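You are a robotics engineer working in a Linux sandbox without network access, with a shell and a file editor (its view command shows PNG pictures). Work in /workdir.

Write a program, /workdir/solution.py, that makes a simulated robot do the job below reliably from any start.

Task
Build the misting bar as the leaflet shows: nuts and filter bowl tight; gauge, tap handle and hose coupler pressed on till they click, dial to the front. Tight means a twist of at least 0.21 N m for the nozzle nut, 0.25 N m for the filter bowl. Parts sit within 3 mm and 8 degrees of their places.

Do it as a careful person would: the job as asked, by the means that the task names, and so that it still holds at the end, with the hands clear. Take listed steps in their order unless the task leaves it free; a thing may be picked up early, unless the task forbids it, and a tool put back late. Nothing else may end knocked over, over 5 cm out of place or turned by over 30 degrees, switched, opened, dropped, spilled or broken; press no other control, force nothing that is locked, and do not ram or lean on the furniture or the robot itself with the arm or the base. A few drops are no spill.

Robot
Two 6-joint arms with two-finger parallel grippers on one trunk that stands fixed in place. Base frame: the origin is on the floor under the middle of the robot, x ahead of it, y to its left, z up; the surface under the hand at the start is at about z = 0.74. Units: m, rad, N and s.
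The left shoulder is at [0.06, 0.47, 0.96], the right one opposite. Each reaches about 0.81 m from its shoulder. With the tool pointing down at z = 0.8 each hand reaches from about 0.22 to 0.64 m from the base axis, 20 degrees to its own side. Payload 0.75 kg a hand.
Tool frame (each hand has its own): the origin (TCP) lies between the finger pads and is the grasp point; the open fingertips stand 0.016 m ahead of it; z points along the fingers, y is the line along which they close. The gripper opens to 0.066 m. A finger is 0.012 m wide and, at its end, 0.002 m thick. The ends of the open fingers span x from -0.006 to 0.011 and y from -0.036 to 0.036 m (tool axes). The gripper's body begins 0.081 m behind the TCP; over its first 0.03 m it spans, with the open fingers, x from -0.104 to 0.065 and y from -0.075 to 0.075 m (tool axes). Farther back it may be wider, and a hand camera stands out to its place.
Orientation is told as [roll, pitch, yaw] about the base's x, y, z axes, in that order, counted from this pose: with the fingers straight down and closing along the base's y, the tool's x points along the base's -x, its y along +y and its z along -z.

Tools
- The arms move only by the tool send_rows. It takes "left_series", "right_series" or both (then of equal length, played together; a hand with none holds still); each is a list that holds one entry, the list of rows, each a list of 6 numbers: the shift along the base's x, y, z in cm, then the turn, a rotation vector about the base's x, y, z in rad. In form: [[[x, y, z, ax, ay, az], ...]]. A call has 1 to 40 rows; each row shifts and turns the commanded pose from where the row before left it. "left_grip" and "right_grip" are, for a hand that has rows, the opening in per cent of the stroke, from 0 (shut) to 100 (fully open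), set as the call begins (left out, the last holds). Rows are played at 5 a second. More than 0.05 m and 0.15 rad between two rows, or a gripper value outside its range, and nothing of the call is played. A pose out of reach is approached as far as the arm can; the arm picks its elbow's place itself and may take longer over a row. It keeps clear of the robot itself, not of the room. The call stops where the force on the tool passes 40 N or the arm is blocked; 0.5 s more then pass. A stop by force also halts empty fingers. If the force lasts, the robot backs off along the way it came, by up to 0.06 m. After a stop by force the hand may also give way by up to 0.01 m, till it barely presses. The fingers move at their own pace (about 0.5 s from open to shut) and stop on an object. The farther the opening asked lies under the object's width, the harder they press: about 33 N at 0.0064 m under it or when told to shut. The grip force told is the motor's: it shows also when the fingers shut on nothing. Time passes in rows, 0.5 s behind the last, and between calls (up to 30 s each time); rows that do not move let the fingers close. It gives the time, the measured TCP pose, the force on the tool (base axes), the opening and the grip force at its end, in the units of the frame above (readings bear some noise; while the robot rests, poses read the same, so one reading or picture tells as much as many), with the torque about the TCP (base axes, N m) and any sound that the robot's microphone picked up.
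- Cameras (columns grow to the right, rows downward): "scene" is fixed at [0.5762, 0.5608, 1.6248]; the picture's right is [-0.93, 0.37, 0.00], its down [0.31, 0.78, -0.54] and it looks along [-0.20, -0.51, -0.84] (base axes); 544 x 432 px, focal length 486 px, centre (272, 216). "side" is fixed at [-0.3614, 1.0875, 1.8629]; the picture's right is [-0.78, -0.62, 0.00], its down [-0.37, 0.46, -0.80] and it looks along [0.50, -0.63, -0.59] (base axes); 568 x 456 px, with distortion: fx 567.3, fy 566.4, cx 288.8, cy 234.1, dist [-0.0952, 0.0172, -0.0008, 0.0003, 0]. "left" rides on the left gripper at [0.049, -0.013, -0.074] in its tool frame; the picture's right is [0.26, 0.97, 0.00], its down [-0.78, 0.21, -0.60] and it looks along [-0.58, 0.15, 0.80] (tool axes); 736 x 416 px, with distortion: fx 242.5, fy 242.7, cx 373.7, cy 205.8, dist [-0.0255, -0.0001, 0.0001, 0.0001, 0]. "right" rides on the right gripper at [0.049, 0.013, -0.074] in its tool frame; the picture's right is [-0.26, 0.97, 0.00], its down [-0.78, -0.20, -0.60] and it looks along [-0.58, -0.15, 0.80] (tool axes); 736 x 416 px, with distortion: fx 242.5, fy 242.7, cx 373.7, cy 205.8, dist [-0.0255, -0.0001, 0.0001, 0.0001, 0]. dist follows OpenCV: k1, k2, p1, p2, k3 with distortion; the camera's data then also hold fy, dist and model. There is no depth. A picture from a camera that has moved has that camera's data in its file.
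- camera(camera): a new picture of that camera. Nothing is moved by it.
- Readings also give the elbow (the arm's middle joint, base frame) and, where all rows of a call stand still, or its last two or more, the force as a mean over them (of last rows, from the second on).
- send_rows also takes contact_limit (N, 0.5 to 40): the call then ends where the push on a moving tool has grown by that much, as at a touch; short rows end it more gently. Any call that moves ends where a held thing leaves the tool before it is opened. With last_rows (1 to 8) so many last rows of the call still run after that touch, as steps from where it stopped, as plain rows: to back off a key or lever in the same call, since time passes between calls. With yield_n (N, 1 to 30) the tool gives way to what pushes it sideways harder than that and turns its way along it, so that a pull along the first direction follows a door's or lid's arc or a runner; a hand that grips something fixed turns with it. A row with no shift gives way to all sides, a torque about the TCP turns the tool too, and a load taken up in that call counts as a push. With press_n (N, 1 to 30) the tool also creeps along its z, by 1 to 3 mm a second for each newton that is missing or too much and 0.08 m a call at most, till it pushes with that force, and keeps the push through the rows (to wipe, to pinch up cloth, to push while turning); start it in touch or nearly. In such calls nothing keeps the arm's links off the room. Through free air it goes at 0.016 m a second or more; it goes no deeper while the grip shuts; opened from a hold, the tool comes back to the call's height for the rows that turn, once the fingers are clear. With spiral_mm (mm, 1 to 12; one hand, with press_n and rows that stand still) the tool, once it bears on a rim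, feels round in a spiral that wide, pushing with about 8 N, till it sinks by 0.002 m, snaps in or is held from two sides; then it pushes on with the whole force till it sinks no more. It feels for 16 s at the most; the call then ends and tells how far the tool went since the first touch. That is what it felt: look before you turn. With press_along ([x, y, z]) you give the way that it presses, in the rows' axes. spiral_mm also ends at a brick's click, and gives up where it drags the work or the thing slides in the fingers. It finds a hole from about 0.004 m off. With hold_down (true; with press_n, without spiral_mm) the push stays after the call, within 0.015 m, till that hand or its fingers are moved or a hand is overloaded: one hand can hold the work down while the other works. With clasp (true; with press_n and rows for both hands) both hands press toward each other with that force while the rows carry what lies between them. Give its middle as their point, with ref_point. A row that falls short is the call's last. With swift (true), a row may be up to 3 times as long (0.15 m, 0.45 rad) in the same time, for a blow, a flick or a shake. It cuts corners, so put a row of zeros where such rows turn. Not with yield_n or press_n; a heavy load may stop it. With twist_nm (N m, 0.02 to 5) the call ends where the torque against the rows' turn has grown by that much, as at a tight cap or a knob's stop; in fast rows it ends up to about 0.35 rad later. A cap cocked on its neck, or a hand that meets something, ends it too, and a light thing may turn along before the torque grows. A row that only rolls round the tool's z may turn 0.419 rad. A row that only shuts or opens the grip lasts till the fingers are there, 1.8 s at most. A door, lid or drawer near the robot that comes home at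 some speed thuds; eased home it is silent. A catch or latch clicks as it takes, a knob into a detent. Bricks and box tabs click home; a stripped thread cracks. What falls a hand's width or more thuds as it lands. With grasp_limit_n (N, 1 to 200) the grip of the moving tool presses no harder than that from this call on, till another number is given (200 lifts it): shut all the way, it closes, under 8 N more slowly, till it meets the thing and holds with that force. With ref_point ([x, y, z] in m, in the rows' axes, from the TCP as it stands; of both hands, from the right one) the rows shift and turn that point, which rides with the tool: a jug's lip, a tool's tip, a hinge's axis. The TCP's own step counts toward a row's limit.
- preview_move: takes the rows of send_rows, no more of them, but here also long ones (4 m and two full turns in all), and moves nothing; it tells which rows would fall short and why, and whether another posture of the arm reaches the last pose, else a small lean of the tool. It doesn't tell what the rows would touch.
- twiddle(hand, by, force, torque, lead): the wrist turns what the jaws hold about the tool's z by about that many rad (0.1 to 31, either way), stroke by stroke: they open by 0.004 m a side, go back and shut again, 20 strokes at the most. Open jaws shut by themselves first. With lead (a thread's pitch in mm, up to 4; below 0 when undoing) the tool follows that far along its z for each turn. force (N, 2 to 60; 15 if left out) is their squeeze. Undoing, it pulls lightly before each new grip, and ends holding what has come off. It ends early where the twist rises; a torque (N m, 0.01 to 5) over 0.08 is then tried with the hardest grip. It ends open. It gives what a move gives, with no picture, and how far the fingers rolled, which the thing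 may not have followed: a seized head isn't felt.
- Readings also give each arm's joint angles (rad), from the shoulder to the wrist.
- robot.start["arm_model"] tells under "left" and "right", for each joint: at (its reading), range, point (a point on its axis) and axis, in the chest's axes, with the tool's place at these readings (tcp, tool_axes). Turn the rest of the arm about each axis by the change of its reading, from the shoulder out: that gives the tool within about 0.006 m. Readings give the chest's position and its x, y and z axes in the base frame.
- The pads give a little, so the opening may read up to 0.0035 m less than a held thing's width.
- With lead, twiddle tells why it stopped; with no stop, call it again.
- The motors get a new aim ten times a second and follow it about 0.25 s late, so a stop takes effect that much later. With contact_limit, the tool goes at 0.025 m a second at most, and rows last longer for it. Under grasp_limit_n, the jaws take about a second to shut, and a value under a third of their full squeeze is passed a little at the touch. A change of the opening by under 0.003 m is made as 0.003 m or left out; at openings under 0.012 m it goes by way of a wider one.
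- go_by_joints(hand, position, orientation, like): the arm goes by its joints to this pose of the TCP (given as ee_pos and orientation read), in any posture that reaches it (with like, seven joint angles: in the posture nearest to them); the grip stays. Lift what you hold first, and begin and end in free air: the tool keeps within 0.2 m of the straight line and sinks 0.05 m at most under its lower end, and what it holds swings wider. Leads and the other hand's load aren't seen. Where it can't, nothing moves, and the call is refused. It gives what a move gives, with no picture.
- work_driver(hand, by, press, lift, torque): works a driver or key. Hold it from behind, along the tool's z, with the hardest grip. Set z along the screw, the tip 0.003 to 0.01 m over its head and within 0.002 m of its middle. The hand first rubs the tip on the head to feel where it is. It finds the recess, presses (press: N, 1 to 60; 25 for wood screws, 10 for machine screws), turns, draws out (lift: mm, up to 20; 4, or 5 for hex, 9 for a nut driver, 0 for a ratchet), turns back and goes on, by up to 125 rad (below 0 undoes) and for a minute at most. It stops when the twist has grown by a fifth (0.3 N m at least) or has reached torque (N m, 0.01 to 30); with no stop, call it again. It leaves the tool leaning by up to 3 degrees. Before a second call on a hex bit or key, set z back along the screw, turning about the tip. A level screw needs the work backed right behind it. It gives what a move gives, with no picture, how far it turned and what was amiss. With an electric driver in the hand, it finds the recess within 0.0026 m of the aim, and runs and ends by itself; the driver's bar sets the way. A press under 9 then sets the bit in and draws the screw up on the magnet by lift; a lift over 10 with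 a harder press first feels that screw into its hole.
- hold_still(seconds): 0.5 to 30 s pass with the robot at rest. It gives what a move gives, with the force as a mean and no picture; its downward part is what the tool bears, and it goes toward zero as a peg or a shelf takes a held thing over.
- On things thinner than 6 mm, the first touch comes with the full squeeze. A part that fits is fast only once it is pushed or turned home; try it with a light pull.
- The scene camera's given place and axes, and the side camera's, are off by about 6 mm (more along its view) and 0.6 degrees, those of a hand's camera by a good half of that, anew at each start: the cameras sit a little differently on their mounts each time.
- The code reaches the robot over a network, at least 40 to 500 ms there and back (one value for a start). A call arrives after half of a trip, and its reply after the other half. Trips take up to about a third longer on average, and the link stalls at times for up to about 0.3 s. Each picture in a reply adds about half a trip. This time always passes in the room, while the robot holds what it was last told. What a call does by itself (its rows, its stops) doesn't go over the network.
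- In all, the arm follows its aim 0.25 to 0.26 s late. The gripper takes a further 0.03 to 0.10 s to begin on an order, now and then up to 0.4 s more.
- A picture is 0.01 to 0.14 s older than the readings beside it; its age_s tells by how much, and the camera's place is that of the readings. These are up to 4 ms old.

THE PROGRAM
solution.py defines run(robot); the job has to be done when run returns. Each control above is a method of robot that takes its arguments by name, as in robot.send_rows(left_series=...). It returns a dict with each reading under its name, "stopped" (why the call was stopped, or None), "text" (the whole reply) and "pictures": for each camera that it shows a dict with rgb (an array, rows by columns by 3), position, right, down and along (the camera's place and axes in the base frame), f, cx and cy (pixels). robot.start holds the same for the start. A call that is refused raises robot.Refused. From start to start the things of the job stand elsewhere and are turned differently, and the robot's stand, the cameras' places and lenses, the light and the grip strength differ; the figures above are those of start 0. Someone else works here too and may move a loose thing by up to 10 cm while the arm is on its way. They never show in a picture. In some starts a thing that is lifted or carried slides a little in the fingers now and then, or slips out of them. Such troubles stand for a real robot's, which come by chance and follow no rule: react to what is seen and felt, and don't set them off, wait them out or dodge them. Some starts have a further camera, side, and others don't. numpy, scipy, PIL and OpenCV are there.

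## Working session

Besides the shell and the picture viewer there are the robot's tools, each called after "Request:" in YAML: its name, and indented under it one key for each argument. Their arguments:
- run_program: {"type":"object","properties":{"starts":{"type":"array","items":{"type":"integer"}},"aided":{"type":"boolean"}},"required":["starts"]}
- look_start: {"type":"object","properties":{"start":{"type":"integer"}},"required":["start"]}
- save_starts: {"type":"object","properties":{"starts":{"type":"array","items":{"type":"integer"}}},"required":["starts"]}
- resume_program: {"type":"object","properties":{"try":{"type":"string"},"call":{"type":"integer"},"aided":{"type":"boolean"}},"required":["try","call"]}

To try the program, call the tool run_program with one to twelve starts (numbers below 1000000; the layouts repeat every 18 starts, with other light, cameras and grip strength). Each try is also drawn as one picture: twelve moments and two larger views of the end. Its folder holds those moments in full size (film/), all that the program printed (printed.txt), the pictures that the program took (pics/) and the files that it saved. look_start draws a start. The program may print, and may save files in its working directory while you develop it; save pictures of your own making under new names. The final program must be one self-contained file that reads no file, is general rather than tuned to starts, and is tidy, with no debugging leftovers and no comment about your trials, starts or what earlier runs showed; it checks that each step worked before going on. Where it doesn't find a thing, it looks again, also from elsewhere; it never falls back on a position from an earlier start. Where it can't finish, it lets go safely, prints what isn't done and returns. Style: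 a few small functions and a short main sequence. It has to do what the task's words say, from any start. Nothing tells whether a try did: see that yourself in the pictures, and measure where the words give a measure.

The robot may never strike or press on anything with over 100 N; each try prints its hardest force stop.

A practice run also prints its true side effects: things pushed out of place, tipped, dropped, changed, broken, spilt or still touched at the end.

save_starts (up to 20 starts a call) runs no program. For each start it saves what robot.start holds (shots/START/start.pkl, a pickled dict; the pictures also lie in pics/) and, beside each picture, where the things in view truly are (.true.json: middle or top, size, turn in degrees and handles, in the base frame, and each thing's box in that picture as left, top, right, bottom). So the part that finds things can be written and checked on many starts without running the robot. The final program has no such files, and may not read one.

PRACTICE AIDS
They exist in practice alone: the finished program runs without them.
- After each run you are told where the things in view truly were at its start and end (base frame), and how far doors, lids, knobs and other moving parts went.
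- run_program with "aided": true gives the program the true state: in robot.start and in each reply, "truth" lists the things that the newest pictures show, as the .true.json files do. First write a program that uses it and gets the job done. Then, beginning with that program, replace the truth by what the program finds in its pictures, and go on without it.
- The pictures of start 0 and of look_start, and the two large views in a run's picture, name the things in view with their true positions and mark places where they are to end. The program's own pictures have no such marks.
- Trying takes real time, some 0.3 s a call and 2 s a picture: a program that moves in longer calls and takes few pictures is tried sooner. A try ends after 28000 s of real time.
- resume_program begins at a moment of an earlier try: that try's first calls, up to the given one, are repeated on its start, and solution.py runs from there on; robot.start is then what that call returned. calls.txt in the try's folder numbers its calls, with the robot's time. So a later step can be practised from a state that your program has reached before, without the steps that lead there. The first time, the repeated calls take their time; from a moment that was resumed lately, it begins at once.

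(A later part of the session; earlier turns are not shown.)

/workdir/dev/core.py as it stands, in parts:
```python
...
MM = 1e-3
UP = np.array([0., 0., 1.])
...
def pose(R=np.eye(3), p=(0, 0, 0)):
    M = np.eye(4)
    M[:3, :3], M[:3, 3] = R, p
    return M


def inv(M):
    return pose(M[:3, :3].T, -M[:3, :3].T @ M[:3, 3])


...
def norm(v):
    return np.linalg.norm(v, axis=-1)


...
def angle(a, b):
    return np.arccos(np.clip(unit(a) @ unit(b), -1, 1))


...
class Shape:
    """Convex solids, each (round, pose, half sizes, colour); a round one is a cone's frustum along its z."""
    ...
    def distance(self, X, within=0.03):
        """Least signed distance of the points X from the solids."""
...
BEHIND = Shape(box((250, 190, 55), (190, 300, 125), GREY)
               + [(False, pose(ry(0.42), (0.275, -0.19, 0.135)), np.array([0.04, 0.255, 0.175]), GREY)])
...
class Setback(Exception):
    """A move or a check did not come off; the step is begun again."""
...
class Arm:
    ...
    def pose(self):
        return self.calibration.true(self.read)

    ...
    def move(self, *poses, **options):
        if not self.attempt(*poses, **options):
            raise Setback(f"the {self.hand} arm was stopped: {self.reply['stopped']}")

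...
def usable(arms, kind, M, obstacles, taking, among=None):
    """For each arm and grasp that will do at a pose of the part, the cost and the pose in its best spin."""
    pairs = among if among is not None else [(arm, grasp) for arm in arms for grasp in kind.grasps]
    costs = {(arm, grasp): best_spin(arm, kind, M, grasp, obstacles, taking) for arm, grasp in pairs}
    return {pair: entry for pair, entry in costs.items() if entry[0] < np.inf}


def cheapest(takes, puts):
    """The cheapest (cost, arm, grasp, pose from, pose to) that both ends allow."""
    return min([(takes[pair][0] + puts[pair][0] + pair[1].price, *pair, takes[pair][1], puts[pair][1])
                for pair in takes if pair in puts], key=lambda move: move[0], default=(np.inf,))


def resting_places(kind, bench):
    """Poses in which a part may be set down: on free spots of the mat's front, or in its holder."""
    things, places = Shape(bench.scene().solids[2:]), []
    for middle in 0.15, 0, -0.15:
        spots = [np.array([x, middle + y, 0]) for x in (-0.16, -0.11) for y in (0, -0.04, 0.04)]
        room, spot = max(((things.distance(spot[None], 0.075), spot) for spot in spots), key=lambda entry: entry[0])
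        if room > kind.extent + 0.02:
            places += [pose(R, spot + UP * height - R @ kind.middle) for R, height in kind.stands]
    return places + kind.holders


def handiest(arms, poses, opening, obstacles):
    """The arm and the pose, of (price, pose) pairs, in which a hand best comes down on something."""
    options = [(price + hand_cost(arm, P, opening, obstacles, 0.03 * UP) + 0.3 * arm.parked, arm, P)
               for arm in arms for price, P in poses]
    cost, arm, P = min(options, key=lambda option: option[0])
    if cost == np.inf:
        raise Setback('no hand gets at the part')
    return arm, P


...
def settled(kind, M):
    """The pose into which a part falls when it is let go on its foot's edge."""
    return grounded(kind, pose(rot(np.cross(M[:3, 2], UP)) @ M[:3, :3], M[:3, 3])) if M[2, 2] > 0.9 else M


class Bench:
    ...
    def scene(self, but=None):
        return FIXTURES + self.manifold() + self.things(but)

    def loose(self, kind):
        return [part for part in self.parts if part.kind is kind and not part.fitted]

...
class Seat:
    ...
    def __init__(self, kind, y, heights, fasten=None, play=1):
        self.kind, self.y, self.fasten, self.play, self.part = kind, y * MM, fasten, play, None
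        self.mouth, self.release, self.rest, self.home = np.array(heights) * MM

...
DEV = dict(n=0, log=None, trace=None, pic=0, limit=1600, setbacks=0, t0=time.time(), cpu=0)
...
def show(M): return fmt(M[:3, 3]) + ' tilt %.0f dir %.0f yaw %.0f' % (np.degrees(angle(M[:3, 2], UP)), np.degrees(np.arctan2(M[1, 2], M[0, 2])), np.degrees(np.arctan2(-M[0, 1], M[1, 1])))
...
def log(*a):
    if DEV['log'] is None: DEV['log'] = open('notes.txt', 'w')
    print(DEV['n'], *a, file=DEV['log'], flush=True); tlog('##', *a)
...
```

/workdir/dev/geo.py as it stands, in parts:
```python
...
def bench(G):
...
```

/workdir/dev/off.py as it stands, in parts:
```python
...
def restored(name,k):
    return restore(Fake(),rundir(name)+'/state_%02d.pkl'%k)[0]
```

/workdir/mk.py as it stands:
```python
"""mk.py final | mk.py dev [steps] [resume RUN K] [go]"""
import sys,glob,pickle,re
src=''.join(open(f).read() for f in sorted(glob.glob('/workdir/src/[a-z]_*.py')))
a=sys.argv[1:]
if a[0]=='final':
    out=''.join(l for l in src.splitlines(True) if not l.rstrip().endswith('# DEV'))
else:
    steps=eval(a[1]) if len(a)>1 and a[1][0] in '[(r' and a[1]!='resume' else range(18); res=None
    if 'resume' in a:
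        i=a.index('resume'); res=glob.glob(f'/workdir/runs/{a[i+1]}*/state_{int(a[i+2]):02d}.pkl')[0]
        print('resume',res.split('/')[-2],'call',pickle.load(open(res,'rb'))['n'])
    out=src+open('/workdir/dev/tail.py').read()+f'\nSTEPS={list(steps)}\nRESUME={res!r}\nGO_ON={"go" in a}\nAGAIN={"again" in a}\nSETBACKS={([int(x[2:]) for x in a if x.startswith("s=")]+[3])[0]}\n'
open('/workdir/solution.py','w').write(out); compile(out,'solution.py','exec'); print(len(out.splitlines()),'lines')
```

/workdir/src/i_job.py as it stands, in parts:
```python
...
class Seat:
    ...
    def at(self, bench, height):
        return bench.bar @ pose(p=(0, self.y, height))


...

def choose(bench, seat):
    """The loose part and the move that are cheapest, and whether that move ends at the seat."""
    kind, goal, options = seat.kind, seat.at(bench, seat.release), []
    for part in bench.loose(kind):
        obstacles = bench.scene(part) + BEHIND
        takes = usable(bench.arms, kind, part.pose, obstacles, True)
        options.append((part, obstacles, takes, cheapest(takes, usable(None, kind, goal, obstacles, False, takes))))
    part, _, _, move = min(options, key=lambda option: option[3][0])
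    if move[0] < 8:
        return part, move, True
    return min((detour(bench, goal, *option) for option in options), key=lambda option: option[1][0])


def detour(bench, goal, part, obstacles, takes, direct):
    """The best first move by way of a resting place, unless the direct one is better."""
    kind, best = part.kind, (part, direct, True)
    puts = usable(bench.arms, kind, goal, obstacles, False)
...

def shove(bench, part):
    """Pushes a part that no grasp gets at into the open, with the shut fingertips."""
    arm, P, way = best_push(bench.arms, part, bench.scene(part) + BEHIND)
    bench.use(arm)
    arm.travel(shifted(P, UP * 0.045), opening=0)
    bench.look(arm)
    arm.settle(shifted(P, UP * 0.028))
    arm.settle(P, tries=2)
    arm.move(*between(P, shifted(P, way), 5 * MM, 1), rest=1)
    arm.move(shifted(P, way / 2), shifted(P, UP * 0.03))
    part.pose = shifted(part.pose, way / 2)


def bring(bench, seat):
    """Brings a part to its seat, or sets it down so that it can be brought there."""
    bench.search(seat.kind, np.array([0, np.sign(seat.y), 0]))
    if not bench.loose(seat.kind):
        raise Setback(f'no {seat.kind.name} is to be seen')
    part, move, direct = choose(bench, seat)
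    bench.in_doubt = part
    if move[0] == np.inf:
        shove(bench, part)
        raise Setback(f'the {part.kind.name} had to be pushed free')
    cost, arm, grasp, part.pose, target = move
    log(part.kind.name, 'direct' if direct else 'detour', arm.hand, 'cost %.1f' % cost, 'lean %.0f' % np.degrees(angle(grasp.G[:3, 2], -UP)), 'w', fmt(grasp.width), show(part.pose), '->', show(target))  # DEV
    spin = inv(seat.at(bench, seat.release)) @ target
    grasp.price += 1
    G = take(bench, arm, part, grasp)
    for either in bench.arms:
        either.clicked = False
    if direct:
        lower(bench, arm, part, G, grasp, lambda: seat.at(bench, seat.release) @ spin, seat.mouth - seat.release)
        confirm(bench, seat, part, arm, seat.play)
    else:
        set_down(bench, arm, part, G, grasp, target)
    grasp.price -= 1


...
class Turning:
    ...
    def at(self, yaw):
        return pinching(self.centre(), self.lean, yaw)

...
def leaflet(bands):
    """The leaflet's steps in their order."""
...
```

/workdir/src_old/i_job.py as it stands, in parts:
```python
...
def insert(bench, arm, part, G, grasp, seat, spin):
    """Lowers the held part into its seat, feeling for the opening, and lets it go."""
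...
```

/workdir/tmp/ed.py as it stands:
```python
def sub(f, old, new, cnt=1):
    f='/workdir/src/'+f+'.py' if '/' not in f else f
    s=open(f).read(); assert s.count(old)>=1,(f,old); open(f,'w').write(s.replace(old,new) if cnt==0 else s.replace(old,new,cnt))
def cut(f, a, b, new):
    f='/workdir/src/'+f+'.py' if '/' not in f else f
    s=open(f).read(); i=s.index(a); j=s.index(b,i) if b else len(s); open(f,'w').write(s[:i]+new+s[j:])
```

```bash
cat /tmp/bash_jobs.1000/338b645b0075/stdout | sed 's/np.float64//g'
```

```text
030_57:16 [-117.5 -230.9 7.9] tilt 96 dir -95 yaw -95 [546.3 -29.8]
162 t 111 [((-160.0), (-150.0)), ((-160.0), (0.0)), ((-160.0), (150.0))]
   0 inf 45
   1 inf 163
   2 10.0 223 right lean 103 [-154.1 -160.2 8.4] tilt 98 dir 120 yaw -60
   3 10.0 223 right lean 103 [-154.1 -160.2 8.4] tilt 98 dir 120 yaw -60
030_70:16 [-125.5 -242.0 10.1] tilt 101 dir 31 yaw 31 [490.8 -24.1]
162 t 113 [((-160.0), (-110.0)), ((-160.0), (0.0)), ((-160.0), (150.0))]
   0 inf 45
   1 inf 159
   2 9.5 219 right lean 103 [-158.0 -121.6 8.4] tilt 98 dir 100 yaw 100
   3 9.5 219 right lean 103 [-158.0 -121.6 8.4] tilt 98 dir 100 yaw 100
030_66:16 [-115.3 -319.8 9.3] tilt 100 dir -44 yaw -44 [499.1 -83.8]
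162 t 110 [((-160.0), (-150.0)), ((-160.0), (0.0)), ((-160.0), (150.0))]
   0 inf 45
   1 inf 159
   2 9.5 219 right lean 103 [-162.0 -161.6 8.4] tilt 98 dir 80 yaw 80
   3 9.5 219 right lean 103 [-162.0 -161.6 8.4] tilt 98 dir 80 yaw 80
030_69:16 [-111.9 -268.5 8.4] tilt 98 dir 46 yaw 46 [539.4 -73.2]
162 t 114 [((-160.0), (-150.0)), ((-160.0), (0.0)), ((-160.0), (150.0))]
   0 inf 45
   1 inf 161
   2 9.4 221 right lean 103 [-162.0 -161.6 8.4] tilt 98 dir 80 yaw 80
   3 9.4 221 right lean 103 [-162.0 -161.6 8.4] tilt 98 dir 80 yaw 80
030_56:7 [24.0 365.3 11.3] tilt 104 dir 88 yaw -92 [499.6 -79.8]
111 t 108 [((-160.0), (-150.0)), ((-160.0), (0.0)), ((-160.0), (150.0))]
   0 inf 72
   1 10.2 156 left lean 120 [-162.1 162.1 11.2] tilt 103 dir -80 yaw 100
   2 9.2 156 left lean 120 [-166.1 139.4 11.2] tilt 103 dir 60 yaw -120
   3 9.2 156 left lean 120 [-166.1 139.4 11.2] tilt 103 dir 60 yaw -120
030_56:15 [-39.2 -338.8 11.3] tilt 90 dir -21 yaw 159 [499.1 -79.4]
120 t 50 [((-160.0), (-150.0)), ((-160.0), (0.0)), ((-160.0), (150.0)), ((-30.0), (-385.0))]
   0 inf 54
   1 9.5 186 right lean 64 [-29.9 -385.2 3.7] tilt 0 dir 0 yaw -90
   2 9.5 288 right lean 64 [-29.9 -385.2 3.7] tilt 0 dir 0 yaw -90
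   3 9.5 288 right lean 64 [-29.9 -385.2 3.7] tilt 0 dir 0 yaw -90
 [0.8]
835 tap handle detour right cost 33.2 lean 103 w [43.3] [-164.3 -8.1 9.0] tilt 99 dir 60 yaw 60 -> [-169.0 -157.6 8.4] tilt 98 dir 40 yaw 40 [-0.4]
854 tap handle detour right cost 33.2 lean 103 w [43.3] [-170.1 -157.4 8.6] tilt 98 dir 40 yaw 40 -> [-165.9 -10.2 8.4] tilt 98 dir 60 yaw 60 [0.2]
872 tap handle detour right cost 33.2 lean 103 w [43.3] [-165.7 -9.0 9.0] tilt 99 dir 60 yaw 60 -> [-169.0 -157.6 8.4] tilt 98 dir 40 yaw 40 [0.9]
894 tap handle detour right cost 33.3 lean 103 w [43.3] [-167.5 -156.4 7.9] tilt 97 dir 40 yaw 40 -> [-165.9 -10.2 8.4] tilt 98 dir 60 yaw 60 [0.1]
914 tap handle detour right cost 33.2 lean 103 w [43.3] [-165.7 -10.5 8.6] tilt 98 dir 60 yaw 60 -> [-169.0 -157.6 8.4] tilt 98 dir 40 yaw 40 [-0.5]
934 tap handle detour right cost 33.2 lean 103 w [43.3] [-168.2 -157.0 8.6] tilt 99 dir 40 yaw 40 -> [-165.9 -10.2 8.4] tilt 98 dir 60 yaw 60 [-0.3]
954 tap handle detour right cost 33.2 lean 103 w [43.3] [-165.8 -10.5 8.9] tilt 99 dir 60 yaw 60 -> [-169.0 -157.6 8.4] tilt 98 dir 40 yaw 40 [0.5]
976 tap handle detour right cost 33.3 lean 103 w [43.3] [-168.2 -157.4 8.4] tilt 98 dir 40 yaw 40 -> [-165.9 -10.2 8.4] tilt 98 dir 60 yaw 60 [-0.1]
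994 tap handle detour left cost 7.9 lean 57 w [43.3] [-167.9 -10.9 8.4] tilt 97 dir 60 yaw -120 -> [-112.9 40.0 1.5] tilt 14 dir 0 yaw 180 [1.0]
1019 tap handle direct right cost 0.3 lean 12 w [9.5] [-112.2 38.5 0.1] tilt 1 dir -176 yaw -0 -> [-2.1 -160.3 50.5] tilt 0 dir 119 yaw 1 [-0.4]
1058 hose coupler direct right cost 2.7 lean 42 w [28.0] [-93.7 -387.7 14.2] tilt 87 dir -100 yaw -100 -> [-0.9 -213.8 46.0] tilt 0 dir 118 yaw 136 [1
```

```bash
cd /workdir; grep "found" runs/030_start58/notes.txt | grep -i "nozzle\|strainer" | cut -c1-100; cd tmp; python - <<'E'
from ed import *
cut('g_plan','def resting_places','def handiest','''def resting_places(kind, obstacles):
    """Poses in which a part may be set down: on free spots of the mat's front, or in its holder."""
    things, places = Shape(obstacles.solids[2:]), []
    for middle in 0.15, 0, -0.15:
        spots = [np.array([x, middle + y, 0]) for x in (-0.16, -0.11) for y in (0, -0.04, 0.04)]
        room, spot = max(((things.distance(spot[None], 0.075), spot) for spot in spots), key=lambda entry: entry[0])
        if room > kind.extent + 0.02:
            places += [pose(R, spot + UP * height - R @ kind.middle) for R, height in kind.stands]
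    return places + kind.holders


def with_detours(arms, kind, puts, obstacles):
    """The puts, and those onto resting places from which one of them leads on, at the cost of the whole way."""
    better = dict(puts)
    for M in resting_places(kind, obstacles):
        onward = cheapest(usable(arms, kind, settled(kind, M), obstacles, True, puts), puts)[0] + 2
        for pair, (cost, spun) in usable(arms, kind, M, obstacles, False).items() if onward < 15 else ():
            if cost + onward < better.get(pair, (np.inf,))[0]:
                better[pair] = cost + onward, spun
    return better


''')
cut('i_job','def choose','def shove','''def choose(bench, seat):
    """The loose part that is easiest to bring, and the first move on its cheapest way to the seat."""
    kind, goal, options = seat.kind, seat.at(bench, seat.release), []
    for part in bench.loose(kind):
        obstacles = bench.scene(part) + BEHIND
        takes = usable(bench.arms, kind, part.pose, obstacles, True)
        options.append((part, obstacles, takes, usable(bench.arms, kind, goal, obstacles, False, takes)))
    part, obstacles, takes, puts = min(options, key=lambda option: (cheapest(*option[2:])[0], -len(option[2])))
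    if takes and cheapest(takes, puts)[0] > 8:
        puts = with_detours(bench.arms, kind, usable(bench.arms, kind, goal, obstacles, False), obstacles)
    if takes and cheapest(takes, puts)[0] > 14:
        puts = with_detours(bench.arms, kind, puts, obstacles)
    return part, cheapest(takes, puts)


''')
cut('i_job','    part, move, direct = choose(bench, seat)',"    log(part.kind.name, 'direct'",'''    part, move = choose(bench, seat)
    bench.in_doubt = part
    if move[0] == np.inf:
        shove(bench, part)
        raise Setback(f'the {part.kind.name} had to be pushed free')
    cost, arm, grasp, part.pose, target = move
    spin = inv(seat.at(bench, seat.release)) @ target
    direct = norm(spin[:3, 3]) < MM
''')
sub('i_job',"""# DEV
    spin = inv(seat.at(bench, seat.release)) @ target
""","# DEV\n")
E
sed -n '/^def bring/,/^# ---/p' ../src/i_job.py; cat > p8.py <<'E'
import sys; sys.path.insert(0,'/workdir/dev')
from off import *
for a in sys.argv[1:]:
    name,k=a.split(':'); b=restored(name,int(k)); seat=leaflet(b.bands)[int(k)]; t=time.time()
    part,m=choose(b,seat); print(a,show(part.pose),'%.1f'%m[0],*([m[1].hand,'lean %.0f'%np.degrees(angle(m[2].G[:3,2],-UP)),show(m[4])] if m[0]<np.inf else []),'t %.0f'%(time.time()-t),flush=True)
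E
(python p8.py 030_57:16 030_56:7 030_56:15 > o1 &) ; python p8.py  030_70:16 030_58:7 030_58:16 030_64:16; sleep 20; cat o1
```

```text
22 found nozzle nut 643 [55.5 402.3 0.0] tilt 0 dir 178 yaw -0
22 found nozzle nut 551 [-4.8 402.1 0.0] tilt 0 dir 164 yaw -0
22 found nozzle nut 549 [-172.2 241.9 0.0] tilt 0 dir -37 yaw 0
22 found nozzle nut 414 [-64.9 402.1 0.0] tilt 0 dir -149 yaw 0
22 found tip strainer 235 [-135.0 439.3 0.0] tilt 0 dir -67 yaw 0
22 found tip strainer 218 [-149.1 313.0 0.0] tilt 0 dir -53 yaw 0
22 found tip strainer 216 [-116.1 252.9 0.0] tilt 0 dir 73 yaw 0
22 found tip strainer 208 [-149.1 360.0 0.0] tilt 0 dir -146 yaw 0
22 found orange nozzle 187 [90.4 343.0 0.0] tilt 0 dir 146 yaw -0
22 found blue nozzle 176 [85.9 238.0 11.2] tilt 103 dir -43 yaw 137
22 found blue nozzle 171 [-169.1 389.1 0.0] tilt 0 dir -12 yaw 0
22 found orange nozzle 145 [-176.0 436.1 0.0] tilt 0 dir -7 yaw 0
190 found blue nozzle 174 [91.4 232.8 0.0] tilt 0 dir 167 yaw -0
199 found blue nozzle 199 [71.7 157.5 2.0] tilt 43 dir 75 yaw -105
def bring(bench, seat):
    """Brings a part to its seat, or sets it down so that it can be brought there."""
    bench.search(seat.kind, np.array([0, np.sign(seat.y), 0]))
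    if not bench.loose(seat.kind):
        raise Setback(f'no {seat.kind.name} is to be seen')
    part, move = choose(bench, seat)
    bench.in_doubt = part
    if move[0] == np.inf:
        shove(bench, part)
        raise Setback(f'the {part.kind.name} had to be pushed free')
    cost, arm, grasp, part.pose, target = move
    spin = inv(seat.at(bench, seat.release)) @ target
    direct = norm(spin[:3, 3]) < MM
    log(part.kind.name, 'direct' if direct else 'detour', arm.hand, 'cost %.1f' % cost, 'lean %.0f' % np.degrees(angle(grasp.G[:3, 2], -UP)), 'w', fmt(grasp.width), show(part.pose), '->', show(target))  # DEV
    grasp.price += 1
    G = take(bench, arm, part, grasp)
    for either in bench.arms:
        either.clicked = False
    if direct:
        lower(bench, arm, part, G, grasp, lambda: seat.at(bench, seat.release) @ spin, seat.mouth - seat.release)
        confirm(bench, seat, part, arm, seat.play)
    else:
        set_down(bench, arm, part, G, grasp, target)
    grasp.price -= 1


# ---------------------------------------------------------------- making parts fast
030_70:16 [-125.5 -242.0 10.1] tilt 101 dir 31 yaw 31 9.4 right lean 103 [-162.0 -161.6 8.4] tilt 98 dir 80 yaw 80 t 161
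030_58:7 [85.9 238.0 11.2] tilt 103 dir -43 yaw 137 inf t 0
030_58:16 [-110.2 -312.8 8.3] tilt 97 dir -83 yaw -82 6.9 right lean 57 [-159.5 -147.2 1.5] tilt 14 dir -100 yaw 80 t 49
030_64:16 [-83.8 -256.0 9.1] tilt 100 dir -163 yaw -163 9.4 right lean 64 [-161.4 -147.5 1.5] tilt 14 dir -60 yaw -60 t 56
030_57:16 [-117.5 -230.9 7.9] tilt 96 dir -95 yaw -95 10.0 right lean 103 [-154.1 -160.2 8.4] tilt 98 dir 120 yaw -60 t 165
030_56:7 [24.0 365.3 11.3] tilt 104 dir 88 yaw -92 10.2 left lean 120 [-162.1 162.1 11.2] tilt 103 dir -80 yaw 100 t 72
030_56:15 [-39.2 -338.8 11.3] tilt 90 dir -21 yaw 159 9.5 right lean 64 [-29.9 -385.2 3.7] tilt 0 dir 0 yaw -90 t 16
```

```bash
cd /workdir/tmp; python - <<'E'
from ed import *
sub('i_job','''        shove(bench, part)
        raise Setback(f'the {part.kind.name} had to be pushed free')
''','''        if seat.blocked:
            shove(bench, part)
        seat.blocked = True
        raise Setback(f'no grasp gets at the {part.kind.name}')
''')
sub('i_job','''        self.kind, self.y, self.fasten, self.play, self.part = kind, y * MM, fasten, play, None
''','''        self.kind, self.y, self.fasten, self.play = kind, y * MM, fasten, play
        self.part, self.blocked = None, False
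''')
sub('i_job','''Brings a part to its seat, or sets it down so that it can be brought there."""''','''Brings a part to its seat, or sets it down on the way; one that is still blocked at a second look is pushed."""''')
E
cd ..; python mk.py dev "range(18)" s=12
```

```text
1891 lines
```

Request:
run_program:
  starts: [73,74,75,77,79,81,83,84,86,87,88,89]

```text
start 73: the program ran to its end; ended at 1826 s after 917 calls; force stops 0; side effects: none; picture: runs/031_start73/film.png
truly, at the start (base frame, m): misting manifold middle [0.498, -0.022, 0.78], turned -90.0 degrees; tip strainer middle [0.354, 0.294, 0.762], turned -147.0 degrees; misting nozzle middle [0.472, 0.288, 0.76], turned -99.0 degrees; tip strainer middle [0.597, 0.305, 0.762], turned 137.0 degrees; misting nozzle middle [0.411, 0.23, 0.76], turned 1.0 degrees; tip strainer middle [0.326, 0.353, 0.762], turned 107.0 degrees; misting nozzle middle [0.513, 0.297, 0.76], turned -49.0 degrees; tip strainer middle [0.594, 0.234, 0.762], turned -72.0 degrees; misting nozzle middle [0.45, 0.389, 0.76], turned 113.0 degrees; sealing ring middle [0.471, -0.322, 0.759], turned -90.0 degrees; filter screen middle [0.571, -0.504, 0.767], turned -98.0 degrees; nozzle nut middle [0.333, 0.4, 0.761], turned -59.0 degrees; nozzle nut middle [0.303, 0.291, 0.761], turned -110.0 degrees; nozzle nut middle [0.501, 0.375, 0.761], turned -172.0 degrees; nozzle nut middle [0.583, 0.385, 0.761], turned -30.0 degrees; filter bowl middle [0.59, -0.34, 0.776], turned 79.0 degrees
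truly, at the end (base frame, m): misting manifold middle [0.495, -0.021, 0.78], turned -89.0 degrees; misting nozzle middle [0.493, 0.075, 0.823], turned -57.0 degrees; tip strainer middle [0.493, 0.075, 0.803], turned 107.0 degrees; misting nozzle middle [0.495, 0.016, 0.823], turned 45.0 degrees; tip strainer middle [0.492, 0.191, 0.803], turned 107.0 degrees; misting nozzle middle [0.492, 0.191, 0.823], turned 10.0 degrees; tip strainer middle [0.495, 0.016, 0.803], turned -87.0 degrees; misting nozzle middle [0.493, 0.133, 0.823], turned 97.0 degrees; sealing ring middle [0.495, -0.056, 0.796], turned -59.0 degrees; filter screen middle [0.496, -0.056, 0.821], turned -53.0 degrees; nozzle nut middle [0.492, 0.191, 0.811], turned -103.0 degrees; nozzle nut middle [0.495, 0.017, 0.811], turned 65.0 degrees; nozzle nut middle [0.493, 0.133, 0.811], turned 144.0 degrees; nozzle nut middle [0.494, 0.075, 0.811], turned -63.0 degrees; filter bowl middle [0.496, -0.056, 0.826], turned 107.0 degrees; pressure gauge middle [0.497, -0.126, 0.821], turned -89.0 degrees

start 74: the program ran to its end; ended at 2021 s after 950 calls; force stops 0; side effects: none; picture: runs/031_start74/film.png
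truly, at the start (base frame, m): misting manifold middle [0.495, -0.08, 0.78], turned -90.0 degrees; tip strainer middle [0.346, 0.163, 0.762], turned -74.0 degrees; misting nozzle middle [0.324, 0.311, 0.76], turned 91.0 degrees; tip strainer middle [0.512, 0.241, 0.762], turned 154.0 degrees; misting nozzle middle [0.6, 0.232, 0.76], turned 37.0 degrees; tip strainer middle [0.596, 0.184, 0.762], turned -159.0 degrees; misting nozzle middle [0.319, 0.27, 0.76], turned -158.0 degrees; tip strainer middle [0.473, 0.238, 0.76], turned 67.0 degrees; misting nozzle middle [0.519, 0.298, 0.756], turned 173.0 degrees; sealing ring middle [0.465, -0.38, 0.759], turned -90.0 degrees; filter screen middle [0.52, -0.542, 0.767], turned 62.0 degrees; nozzle nut middle [0.315, 0.21, 0.761], turned -162.0 degrees; nozzle nut middle [0.434, 0.313, 0.761], turned 25.0 degrees; nozzle nut middle [0.49, 0.322, 0.761], turned -90.0 degrees; nozzle nut middle [0.599, 0.292, 0.761], turned 12.0 degrees; filter bowl middle [0.324, -0.367, 0.776], turned 178.0 degrees
truly, at the end (base frame, m): misting manifold middle [0.493, -0.079, 0.78], turned -90.0 degrees; tip strainer middle [0.492, 0.133, 0.803], turned -59.0 degrees; misting nozzle middle [0.492, 0.017, 0.823], turned -127.0 degrees; tip strainer middle [0.492, 0.074, 0.803], turned 167.0 degrees; misting nozzle middle [0.492, 0.075, 0.823], turned 18.0 degrees; tip strainer middle [0.493, 0.017, 0.803], turned -176.0 degrees; misting nozzle middle [0.491, 0.133, 0.823], turned -130.0 degrees; tip strainer middle [0.493, -0.041, 0.803], turned -60.0 degrees; misting nozzle middle [0.493, -0.041, 0.823], turned 141.0 degrees; sealing ring middle [0.494, -0.115, 0.796], turned -21.0 degrees; filter screen middle [0.494, -0.114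, 0.821], turned 109.0 degrees; nozzle nut middle [0.492, 0.133, 0.811], turned -160.0 degrees; nozzle nut middle [0.492, 0.075, 0.811], turned -11.0 degrees; nozzle nut middle [0.493, -0.041, 0.811], turned -49.0 degrees; nozzle nut middle [0.493, 0.017, 0.811], turned -41.0 degrees; filter bowl middle [0.493, -0.114, 0.826], turned -160.0 degrees
the orange nozzle is not where it was seen

start 75: the program ran to its end; ended at 2094 s after 1145 calls; force stops 0; side effects: none; picture: runs/031_start75/film.png
truly, at the start (base frame, m): misting manifold middle [0.545, -0.03, 0.78], turned -90.0 degrees; tip strainer middle [0.404, 0.221, 0.762], turned 38.0 degrees; misting nozzle middle [0.404, 0.279, 0.759], turned -51.0 degrees; tip strainer middle [0.373, 0.344, 0.762], turned -154.0 degrees; misting nozzle middle [0.463, 0.216, 0.76], turned 15.0 degrees; tip strainer middle [0.497, 0.292, 0.762], turned -52.0 degrees; misting nozzle middle [0.645, 0.241, 0.76], turned 137.0 degrees; tip strainer middle [0.64, 0.382, 0.762], turned 82.0 degrees; misting nozzle middle [0.626, 0.333, 0.76], turned 125.0 degrees; sealing ring middle [0.515, -0.33, 0.759], turned -90.0 degrees; filter screen middle [0.514, -0.516, 0.767], turned 108.0 degrees; nozzle nut middle [0.42, 0.372, 0.761], turned -90.0 degrees; nozzle nut middle [0.359, 0.273, 0.761], turned -171.0 degrees; nozzle nut middle [0.54, 0.372, 0.761], turned -90.0 degrees; nozzle nut middle [0.472, 0.355, 0.761], turned -68.0 degrees; filter bowl middle [0.641, -0.303, 0.776], turned 168.0 degrees
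truly, at the end (base frame, m): misting manifold middle [0.542, -0.029, 0.78], turned -90.0 degrees; tip strainer middle [0.542, 0.067, 0.803], turned 67.0 degrees; misting nozzle middle [0.542, 0.067, 0.823], turned 110.0 degrees; tip strainer middle [0.54, 0.183, 0.803], turned -65.0 degrees; misting nozzle middle [0.541, 0.125, 0.823], turned 45.0 degrees; tip strainer middle [0.541, 0.125, 0.803], turned 129.0 degrees; misting nozzle middle [0.54, 0.183, 0.823], turned 134.0 degrees; tip strainer middle [0.542, 0.009, 0.803], turned 55.0 degrees; misting nozzle middle [0.542, 0.009, 0.823], turned 47.0 degrees; sealing ring middle [0.543, -0.064, 0.796], turned -46.0 degrees; filter screen middle [0.543, -0.064, 0.821], turned -176.0 degrees; nozzle nut middle [0.541, 0.125, 0.811], turned -123.0 degrees; nozzle nut middle [0.542, 0.009, 0.811], turned 46.0 degrees; nozzle nut middle [0.541, 0.183, 0.811], turned -133.0 degrees; nozzle nut middle [0.542, 0.067, 0.811], turned -105.0 degrees; filter bowl middle [0.543, -0.064, 0.826], turned -170.0 degrees
the tip strainer is not where it was seen
no grasp gets at the orange nozzle
no grasp gets at the orange nozzle

start 77: the program ran to its end; ended at 1834 s after 775 calls; force stops 0; side effects: none; picture: runs/031_start77/film.png
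truly, at the start (base frame, m): misting manifold middle [0.445, 0.02, 0.78], turned -90.0 degrees; tip strainer middle [0.531, 0.357, 0.762], turned 106.0 degrees; misting nozzle middle [0.264, 0.417, 0.76], turned 94.0 degrees; tip strainer middle [0.46, 0.413, 0.762], turned 178.0 degrees; misting nozzle middle [0.286, 0.272, 0.76], turned 85.0 degrees; tip strainer middle [0.44, 0.305, 0.765], turned -90.0 degrees; misting nozzle middle [0.279, 0.334, 0.76], turned -73.0 degrees; tip strainer middle [0.5, 0.305, 0.765], turned -90.0 degrees; misting nozzle middle [0.527, 0.399, 0.76], turned -139.0 degrees; sealing ring middle [0.415, -0.28, 0.759], turned -90.0 degrees; filter screen middle [0.446, -0.46, 0.767], turned -138.0 degrees; nozzle nut middle [0.332, 0.272, 0.761], turned 127.0 degrees; nozzle nut middle [0.319, 0.396, 0.761], turned 129.0 degrees; nozzle nut middle [0.463, 0.457, 0.761], turned 60.0 degrees; nozzle nut middle [0.535, 0.444, 0.761], turned -72.0 degrees; filter bowl middle [0.527, -0.237, 0.776], turned -84.0 degrees
truly, at the end (base frame, m): misting manifold middle [0.443, 0.02, 0.78], turned -90.0 degrees; tip strainer middle [0.443, 0.174, 0.803], turned 74.0 degrees; misting nozzle middle [0.443, 0.116, 0.823], turned 121.0 degrees; tip strainer middle [0.443, 0.232, 0.803], turned 162.0 degrees; misting nozzle middle [0.443, 0.174, 0.823], turned 126.0 degrees; tip strainer middle [0.443, 0.116, 0.803], turned -105.0 degrees; misting nozzle middle [0.443, 0.232, 0.823], turned -74.0 degrees; tip strainer middle [0.444, 0.058, 0.803], turned -75.0 degrees; misting nozzle middle [0.443, 0.058, 0.823], turned -171.0 degrees; sealing ring middle [0.444, -0.014, 0.796], turned -63.0 degrees; filter screen middle [0.444, -0.016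, 0.821], turned -92.0 degrees; nozzle nut middle [0.443, 0.116, 0.811], turned 156.0 degrees; nozzle nut middle [0.443, 0.058, 0.811], turned 157.0 degrees; nozzle nut middle [0.443, 0.232, 0.811], turned 13.0 degrees; nozzle nut middle [0.443, 0.174, 0.811], turned -130.0 degrees; filter bowl middle [0.444, -0.015, 0.826], turned -76.0 degrees

start 79: the program ran to its end; ended at 1750 s after 855 calls; force stops 0; side effects: none; picture: runs/031_start79/film.png
truly, at the start (base frame, m): misting manifold middle [0.495, 0.02, 0.78], turned -90.0 degrees; tip strainer middle [0.48, 0.401, 0.762], turned -153.0 degrees; misting nozzle middle [0.321, 0.253, 0.76], turned -92.0 degrees; tip strainer middle [0.321, 0.458, 0.762], turned 46.0 degrees; misting nozzle middle [0.49, 0.362, 0.764], turned -90.0 degrees; tip strainer middle [0.312, 0.314, 0.762], turned -33.0 degrees; misting nozzle middle [0.533, 0.391, 0.76], turned -148.0 degrees; tip strainer middle [0.599, 0.311, 0.762], turned -69.0 degrees; misting nozzle middle [0.6, 0.364, 0.76], turned -5.0 degrees; sealing ring middle [0.465, -0.28, 0.759], turned -90.0 degrees; filter screen middle [0.473, -0.414, 0.775], turned -78.0 degrees; nozzle nut middle [0.374, 0.391, 0.761], turned 56.0 degrees; nozzle nut middle [0.43, 0.422, 0.761], turned -90.0 degrees; nozzle nut middle [0.364, 0.444, 0.761], turned -5.0 degrees; nozzle nut middle [0.554, 0.447, 0.761], turned 77.0 degrees; filter bowl middle [0.555, -0.28, 0.776], turned -90.0 degrees
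truly, at the end (base frame, m): misting manifold middle [0.492, 0.021, 0.78], turned -90.0 degrees; tip strainer middle [0.492, 0.233, 0.803], turned -168.0 degrees; misting nozzle middle [0.491, 0.118, 0.823], turned -134.0 degrees; tip strainer middle [0.491, 0.117, 0.803], turned 2.0 degrees; misting nozzle middle [0.491, 0.175, 0.823], turned -121.0 degrees; tip strainer middle [0.492, 0.175, 0.803], turned -49.0 degrees; misting nozzle middle [0.491, 0.233, 0.823], turned -90.0 degrees; tip strainer middle [0.492, 0.059, 0.803], turned -115.0 degrees; misting nozzle middle [0.492, 0.059, 0.823], turned -51.0 degrees; sealing ring middle [0.493, -0.014, 0.796], turned -38.0 degrees; filter screen middle [0.493, -0.014, 0.821], turned -17.0 degrees; nozzle nut middle [0.492, 0.059, 0.811], turned 80.0 degrees; nozzle nut middle [0.491, 0.233, 0.811], turned -118.0 degrees; nozzle nut middle [0.491, 0.175, 0.811], turned -66.0 degrees; nozzle nut middle [0.492, 0.117, 0.811], turned 18.0 degrees; filter bowl middle [0.493, -0.014, 0.826], turned -69.0 degrees
the orange nozzle is not where it was seen

start 81: the program ran to its end; ended at 2048 s after 1137 calls; force stops 0; side effects: none; picture: runs/031_start81/film.png
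truly, at the start (base frame, m): misting manifold middle [0.495, -0.03, 0.78], turned -90.0 degrees; tip strainer middle [0.418, 0.211, 0.762], turned -122.0 degrees; misting nozzle middle [0.426, 0.288, 0.759], turned 146.0 degrees; tip strainer middle [0.451, 0.386, 0.762], turned 41.0 degrees; misting nozzle middle [0.375, 0.214, 0.76], turned -175.0 degrees; tip strainer middle [0.429, 0.338, 0.762], turned 107.0 degrees; misting nozzle middle [0.319, 0.29, 0.76], turned -62.0 degrees; tip strainer middle [0.352, 0.334, 0.762], turned 8.0 degrees; misting nozzle middle [0.34, 0.404, 0.76], turned 32.0 degrees; sealing ring middle [0.465, -0.33, 0.759], turned -90.0 degrees; filter screen middle [0.542, -0.514, 0.767], turned -149.0 degrees; nozzle nut middle [0.312, 0.215, 0.761], turned 33.0 degrees; nozzle nut middle [0.597, 0.325, 0.761], turned -111.0 degrees; nozzle nut middle [0.58, 0.404, 0.761], turned -156.0 degrees; nozzle nut middle [0.387, 0.395, 0.761], turned 136.0 degrees; filter bowl middle [0.293, -0.27, 0.776], turned 143.0 degrees
truly, at the end (base frame, m): misting manifold middle [0.493, -0.028, 0.78], turned -90.0 degrees; tip strainer middle [0.492, 0.068, 0.803], turned -138.0 degrees; misting nozzle middle [0.492, 0.126, 0.823], turned -146.0 degrees; misting nozzle middle [0.492, 0.068, 0.823], turned 95.0 degrees; tip strainer middle [0.493, 0.009, 0.803], turned 127.0 degrees; misting nozzle middle [0.493, 0.009, 0.823], turned -108.0 degrees; sealing ring middle [0.493, -0.063, 0.796], turned -76.0 degrees; filter screen middle [0.494, -0.063, 0.821], turned -103.0 degrees; nozzle nut middle [0.492, 0.184, 0.811], turned 32.0 degrees; nozzle nut middle [0.493, 0.01, 0.811], turned -163.0 degrees; nozzle nut middle [0.492, 0.126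, 0.811], turned 142.0 degrees; nozzle nut middle [0.492, 0.068, 0.811], turned 44.0 degrees; filter bowl middle [0.493, -0.063, 0.826], turned 136.0 degrees; pressure gauge middle [0.494, -0.133, 0.821], turned -89.0 degrees; tap handle middle [0.494, -0.189, 0.808], turned 90.0 degrees; hose coupler middle [0.495, -0.243, 0.817], turned -59.0 degrees
the orange nozzle is not where it was seen
the orange nozzle does not go in
the orange nozzle did not stay as it was set down

start 83: the program ran to its end; ended at 1604 s after 922 calls; force stops 0; side effects: none; picture: runs/031_start83/film.png
truly, at the start (base frame, m): misting manifold middle [0.495, 0.02, 0.78], turned -90.0 degrees; tip strainer middle [0.533, 0.429, 0.762], turned -46.0 degrees; misting nozzle middle [0.565, 0.396, 0.756], turned 0.0 degrees; tip strainer middle [0.494, 0.337, 0.76], turned 172.0 degrees; misting nozzle middle [0.427, 0.443, 0.76], turned 175.0 degrees; tip strainer middle [0.579, 0.331, 0.762], turned 108.0 degrees; misting nozzle middle [0.486, 0.419, 0.76], turned 135.0 degrees; tip strainer middle [0.578, 0.266, 0.762], turned 79.0 degrees; misting nozzle middle [0.532, 0.338, 0.759], turned -97.0 degrees; sealing ring middle [0.465, -0.28, 0.759], turned -90.0 degrees; filter screen middle [0.544, -0.455, 0.753], turned 180.0 degrees; nozzle nut middle [0.302, 0.253, 0.761], turned 77.0 degrees; nozzle nut middle [0.317, 0.346, 0.761], turned 8.0 degrees; nozzle nut middle [0.318, 0.405, 0.761], turned 96.0 degrees; nozzle nut middle [0.375, 0.436, 0.761], turned -176.0 degrees; filter bowl middle [0.31, -0.254, 0.776], turned 138.0 degrees
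truly, at the end (base frame, m): misting manifold middle [0.493, 0.02, 0.78], turned -90.0 degrees; tip strainer middle [0.493, 0.232, 0.803], turned -61.0 degrees; misting nozzle middle [0.493, 0.115, 0.823], turned -52.0 degrees; tip strainer middle [0.493, 0.058, 0.803], turned 30.0 degrees; misting nozzle middle [0.493, 0.174, 0.823], turned 143.0 degrees; misting nozzle middle [0.492, 0.232, 0.823], turned 119.0 degrees; misting nozzle middle [0.493, 0.059, 0.823], turned 5.0 degrees; sealing ring middle [0.493, -0.016, 0.796], turned -48.0 degrees; filter screen middle [0.494, -0.015, 0.821], turned 102.0 degrees; nozzle nut middle [0.493, 0.174, 0.811], turned 77.0 degrees; nozzle nut middle [0.493, 0.116, 0.811], turned 10.0 degrees; nozzle nut middle [0.493, 0.232, 0.811], turned 48.0 degrees; nozzle nut middle [0.493, 0.058, 0.811], turned 148.0 degrees; filter bowl middle [0.493, -0.015, 0.826], turned -17.0 degrees; pressure gauge middle [0.494, -0.085, 0.821], turned -90.0 degrees; tap handle middle [0.494, -0.141, 0.808], turned 90.0 degrees

start 84: the program ran to its end; ended at 1566 s after 891 calls; force stops 0; side effects: none; picture: runs/031_start84/film.png
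truly, at the start (base frame, m): misting manifold middle [0.495, -0.08, 0.78], turned -90.0 degrees; tip strainer middle [0.41, 0.353, 0.762], turned 176.0 degrees; misting nozzle middle [0.426, 0.3, 0.756], turned -169.0 degrees; tip strainer middle [0.594, 0.183, 0.762], turned -65.0 degrees; misting nozzle middle [0.503, 0.288, 0.76], turned 99.0 degrees; tip strainer middle [0.386, 0.237, 0.762], turned -1.0 degrees; misting nozzle middle [0.312, 0.264, 0.76], turned 38.0 degrees; tip strainer middle [0.55, 0.205, 0.765], turned -90.0 degrees; misting nozzle middle [0.37, 0.291, 0.76], turned -63.0 degrees; sealing ring middle [0.465, -0.38, 0.759], turned -90.0 degrees; filter screen middle [0.538, -0.504, 0.775], turned 43.0 degrees; nozzle nut middle [0.555, 0.326, 0.761], turned -59.0 degrees; nozzle nut middle [0.599, 0.268, 0.761], turned 35.0 degrees; nozzle nut middle [0.369, 0.159, 0.761], turned -103.0 degrees; nozzle nut middle [0.302, 0.312, 0.761], turned -159.0 degrees; filter bowl middle [0.323, -0.432, 0.776], turned -41.0 degrees
truly, at the end (base frame, m): misting manifold middle [0.493, -0.08, 0.78], turned -90.0 degrees; tip strainer middle [0.491, 0.132, 0.803], turned 151.0 degrees; misting nozzle middle [0.492, 0.016, 0.823], turned 43.0 degrees; tip strainer middle [0.492, 0.016, 0.803], turned -81.0 degrees; misting nozzle middle [0.492, -0.042, 0.823], turned -35.0 degrees; tip strainer middle [0.492, 0.073, 0.803], turned 29.0 degrees; misting nozzle middle [0.491, 0.132, 0.823], turned 36.0 degrees; tip strainer middle [0.492, -0.042, 0.803], turned -112.0 degrees; misting nozzle middle [0.493, 0.073, 0.823], turned -48.0 degrees; sealing ring middle [0.492, -0.115, 0.796], turned -80.0 degrees; filter screen middle [0.493, -0.114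, 0.821], turned 88.0 degrees; nozzle nut middle [0.492, 0.074, 0.811], turned -122.0 degrees; nozzle nut middle [0.492, 0.016, 0.811], turned -18.0 degrees; nozzle nut middle [0.493, -0.042, 0.811], turned 134.0 degrees; nozzle nut middle [0.492, 0.132, 0.811], turned -180.0 degrees; filter bowl middle [0.493, -0.115, 0.826], turned 88.0 degrees

start 86: the program ran to its end; ended at 1713 s after 1004 calls; force stops 0; side effects: none; picture: runs/031_start86/film.png
truly, at the start (base frame, m): misting manifold middle [0.545, -0.08, 0.78], turned -90.0 degrees; tip strainer middle [0.42, 0.205, 0.765], turned -90.0 degrees; misting nozzle middle [0.48, 0.328, 0.76], turned -26.0 degrees; tip strainer middle [0.381, 0.32, 0.762], turned -106.0 degrees; misting nozzle middle [0.637, 0.154, 0.76], turned -133.0 degrees; tip strainer middle [0.589, 0.237, 0.76], turned -145.0 degrees; misting nozzle middle [0.443, 0.168, 0.76], turned -6.0 degrees; tip strainer middle [0.439, 0.303, 0.762], turned 39.0 degrees; misting nozzle middle [0.646, 0.26, 0.76], turned 145.0 degrees; sealing ring middle [0.515, -0.38, 0.759], turned -90.0 degrees; filter screen middle [0.605, -0.493, 0.775], turned -21.0 degrees; nozzle nut middle [0.363, 0.214, 0.761], turned 125.0 degrees; nozzle nut middle [0.362, 0.274, 0.761], turned -18.0 degrees; nozzle nut middle [0.54, 0.322, 0.761], turned -90.0 degrees; nozzle nut middle [0.642, 0.353, 0.761], turned 20.0 degrees; filter bowl middle [0.629, -0.387, 0.776], turned -91.0 degrees
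truly, at the end (base frame, m): misting manifold middle [0.542, -0.08, 0.78], turned -89.0 degrees; tip strainer middle [0.542, -0.042, 0.803], turned 163.0 degrees; misting nozzle middle [0.54, 0.132, 0.823], turned -41.0 degrees; tip strainer middle [0.54, 0.075, 0.803], turned 105.0 degrees; misting nozzle middle [0.542, -0.042, 0.823], turned -136.0 degrees; tip strainer middle [0.541, 0.016, 0.803], turned 88.0 degrees; misting nozzle middle [0.541, 0.016, 0.823], turned -113.0 degrees; tip strainer middle [0.54, 0.132, 0.803], turned 41.0 degrees; misting nozzle middle [0.54, 0.074, 0.823], turned 112.0 degrees; sealing ring middle [0.542, -0.115, 0.796], turned -52.0 degrees; filter screen middle [0.542, -0.114, 0.821], turned 11.0 degrees; nozzle nut middle [0.541, -0.042, 0.811], turned -5.0 degrees; nozzle nut middle [0.54, 0.016, 0.811], turned -162.0 degrees; nozzle nut middle [0.539, 0.132, 0.811], turned -120.0 degrees; nozzle nut middle [0.54, 0.074, 0.811], turned -34.0 degrees; filter bowl middle [0.542, -0.115, 0.826], turned -98.0 degrees

start 87: the program ran to its end; ended at 1747 s after 1014 calls; force stops 0; side effects: none; picture: runs/031_start87/film.png
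truly, at the start (base frame, m): misting manifold middle [0.536, -0.067, 0.78], turned -92.0 degrees; tip strainer middle [0.577, 0.355, 0.762], turned 180.0 degrees; misting nozzle middle [0.38, 0.258, 0.756], turned -73.0 degrees; tip strainer middle [0.362, 0.191, 0.762], turned 144.0 degrees; misting nozzle middle [0.645, 0.325, 0.76], turned -43.0 degrees; tip strainer middle [0.374, 0.32, 0.762], turned 64.0 degrees; misting nozzle middle [0.563, 0.25, 0.759], turned 160.0 degrees; tip strainer middle [0.637, 0.175, 0.762], turned 70.0 degrees; misting nozzle middle [0.582, 0.306, 0.76], turned 26.0 degrees; sealing ring middle [0.497, -0.366, 0.759], turned -92.0 degrees; filter screen middle [0.621, -0.557, 0.767], turned -91.0 degrees; nozzle nut middle [0.437, 0.171, 0.761], turned 156.0 degrees; nozzle nut middle [0.484, 0.337, 0.761], turned -92.0 degrees; nozzle nut middle [0.534, 0.356, 0.761], turned 28.0 degrees; nozzle nut middle [0.652, 0.279, 0.761], turned 83.0 degrees; filter bowl middle [0.609, -0.383, 0.776], turned 172.0 degrees
truly, at the end (base frame, m): misting manifold middle [0.533, -0.066, 0.78], turned -92.0 degrees; tip strainer middle [0.538, 0.088, 0.803], turned 151.0 degrees; misting nozzle middle [0.536, 0.03, 0.823], turned 157.0 degrees; tip strainer middle [0.539, 0.145, 0.803], turned 159.0 degrees; misting nozzle middle [0.538, 0.088, 0.823], turned -74.0 degrees; tip strainer middle [0.534, -0.028, 0.803], turned -163.0 degrees; tip strainer middle [0.535, 0.03, 0.803], turned 55.0 degrees; misting nozzle middle [0.534, -0.028, 0.823], turned 173.0 degrees; sealing ring middle [0.533, -0.102, 0.796], turned -61.0 degrees; filter screen middle [0.533, -0.101, 0.821], turned -31.0 degrees; nozzle nut middle [0.534, -0.028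, 0.811], turned 27.0 degrees; nozzle nut middle [0.537, 0.088, 0.811], turned -6.0 degrees; nozzle nut middle [0.536, 0.03, 0.811], turned 33.0 degrees; filter bowl middle [0.532, -0.101, 0.826], turned -164.0 degrees; pressure gauge middle [0.53, -0.171, 0.821], turned -91.0 degrees; tap handle middle [0.529, -0.227, 0.808], turned 88.0 degrees
the blue nozzle is not where it was seen

start 88: the program ran to its end; ended at 1997 s after 963 calls; force stops 0; side effects: none; picture: runs/031_start88/film.png
truly, at the start (base frame, m): misting manifold middle [0.495, -0.03, 0.78], turned -90.0 degrees; tip strainer middle [0.37, 0.255, 0.765], turned -90.0 degrees; misting nozzle middle [0.355, 0.288, 0.759], turned 4.0 degrees; tip strainer middle [0.598, 0.404, 0.762], turned 35.0 degrees; misting nozzle middle [0.546, 0.464, 0.748], turned 48.0 degrees; tip strainer middle [0.313, 0.33, 0.762], turned 67.0 degrees; misting nozzle middle [0.315, 0.234, 0.76], turned 170.0 degrees; tip strainer middle [0.47, 0.29, 0.762], turned -178.0 degrees; misting nozzle middle [0.59, 0.364, 0.76], turned 158.0 degrees; sealing ring middle [0.465, -0.33, 0.759], turned -90.0 degrees; filter screen middle [0.491, -0.493, 0.767], turned -140.0 degrees; nozzle nut middle [0.435, 0.367, 0.761], turned 73.0 degrees; nozzle nut middle [0.406, 0.208, 0.761], turned -125.0 degrees; nozzle nut middle [0.367, 0.368, 0.761], turned 126.0 degrees; nozzle nut middle [0.502, 0.401, 0.761], turned 67.0 degrees; filter bowl middle [0.325, -0.328, 0.776], turned -178.0 degrees
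truly, at the end (base frame, m): misting manifold middle [0.492, -0.028, 0.78], turned -89.0 degrees; tip strainer middle [0.492, 0.01, 0.803], turned 148.0 degrees; misting nozzle middle [0.491, 0.068, 0.823], turned 60.0 degrees; tip strainer middle [0.49, 0.125, 0.803], turned -10.0 degrees; misting nozzle middle [0.492, 0.009, 0.823], turned 83.0 degrees; tip strainer middle [0.49, 0.183, 0.803], turned 69.0 degrees; misting nozzle middle [0.49, 0.183, 0.823], turned -176.0 degrees; tip strainer middle [0.491, 0.067, 0.803], turned -159.0 degrees; misting nozzle middle [0.49, 0.126, 0.823], turned 144.0 degrees; sealing ring middle [0.491, -0.064, 0.796], turned -36.0 degrees; filter screen middle [0.492, -0.063, 0.821], turned -95.0 degrees; nozzle nut middle [0.49, 0.184, 0.811], turned 28.0 degrees; nozzle nut middle [0.491, 0.068, 0.811], turned -144.0 degrees; nozzle nut middle [0.491, 0.01, 0.811], turned -61.0 degrees; nozzle nut middle [0.49, 0.126, 0.811], turned 21.0 degrees; filter bowl middle [0.492, -0.063, 0.826], turned 159.0 degrees

start 89: the program ran to its end; ended at 1815 s after 1067 calls; force stops 0; side effects: none; picture: runs/031_start89/film.png
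truly, at the start (base frame, m): misting manifold middle [0.545, -0.08, 0.78], turned -90.0 degrees; tip strainer middle [0.477, 0.239, 0.762], turned 178.0 degrees; misting nozzle middle [0.4, 0.16, 0.76], turned 79.0 degrees; tip strainer middle [0.45, 0.335, 0.762], turned -149.0 degrees; misting nozzle middle [0.502, 0.345, 0.76], turned 80.0 degrees; tip strainer middle [0.65, 0.17, 0.762], turned 18.0 degrees; misting nozzle middle [0.374, 0.214, 0.76], turned 159.0 degrees; tip strainer middle [0.461, 0.287, 0.762], turned -1.0 degrees; misting nozzle middle [0.366, 0.26, 0.76], turned 118.0 degrees; sealing ring middle [0.515, -0.38, 0.759], turned -90.0 degrees; filter screen middle [0.516, -0.556, 0.767], turned 141.0 degrees; nozzle nut middle [0.643, 0.267, 0.761], turned -100.0 degrees; nozzle nut middle [0.545, 0.336, 0.761], turned -81.0 degrees; nozzle nut middle [0.369, 0.323, 0.761], turned 42.0 degrees; nozzle nut middle [0.638, 0.353, 0.761], turned -171.0 degrees; filter bowl middle [0.605, -0.38, 0.776], turned -90.0 degrees
truly, at the end (base frame, m): misting manifold middle [0.544, -0.079, 0.78], turned -90.0 degrees; tip strainer middle [0.544, 0.075, 0.803], turned -154.0 degrees; misting nozzle middle [0.543, 0.132, 0.823], turned 78.0 degrees; tip strainer middle [0.543, -0.042, 0.803], turned -59.0 degrees; misting nozzle middle [0.544, 0.075, 0.823], turned 91.0 degrees; tip strainer middle [0.544, 0.017, 0.803], turned 1.0 degrees; misting nozzle middle [0.543, 0.017, 0.823], turned 36.0 degrees; tip strainer middle [0.544, 0.132, 0.803], turned -15.0 degrees; misting nozzle middle [0.543, -0.041, 0.823], turned -126.0 degrees; sealing ring middle [0.543, -0.115, 0.796], turned -69.0 degrees; filter screen middle [0.544, -0.114,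 0.821], turned -173.0 degrees; nozzle nut middle [0.544, 0.017, 0.811], turned 176.0 degrees; nozzle nut middle [0.543, 0.133, 0.811], turned -110.0 degrees; nozzle nut middle [0.544, -0.041, 0.811], turned 124.0 degrees; nozzle nut middle [0.544, 0.075, 0.811], turned 137.0 degrees; filter bowl middle [0.544, -0.114, 0.826], turned -83.0 degrees
```

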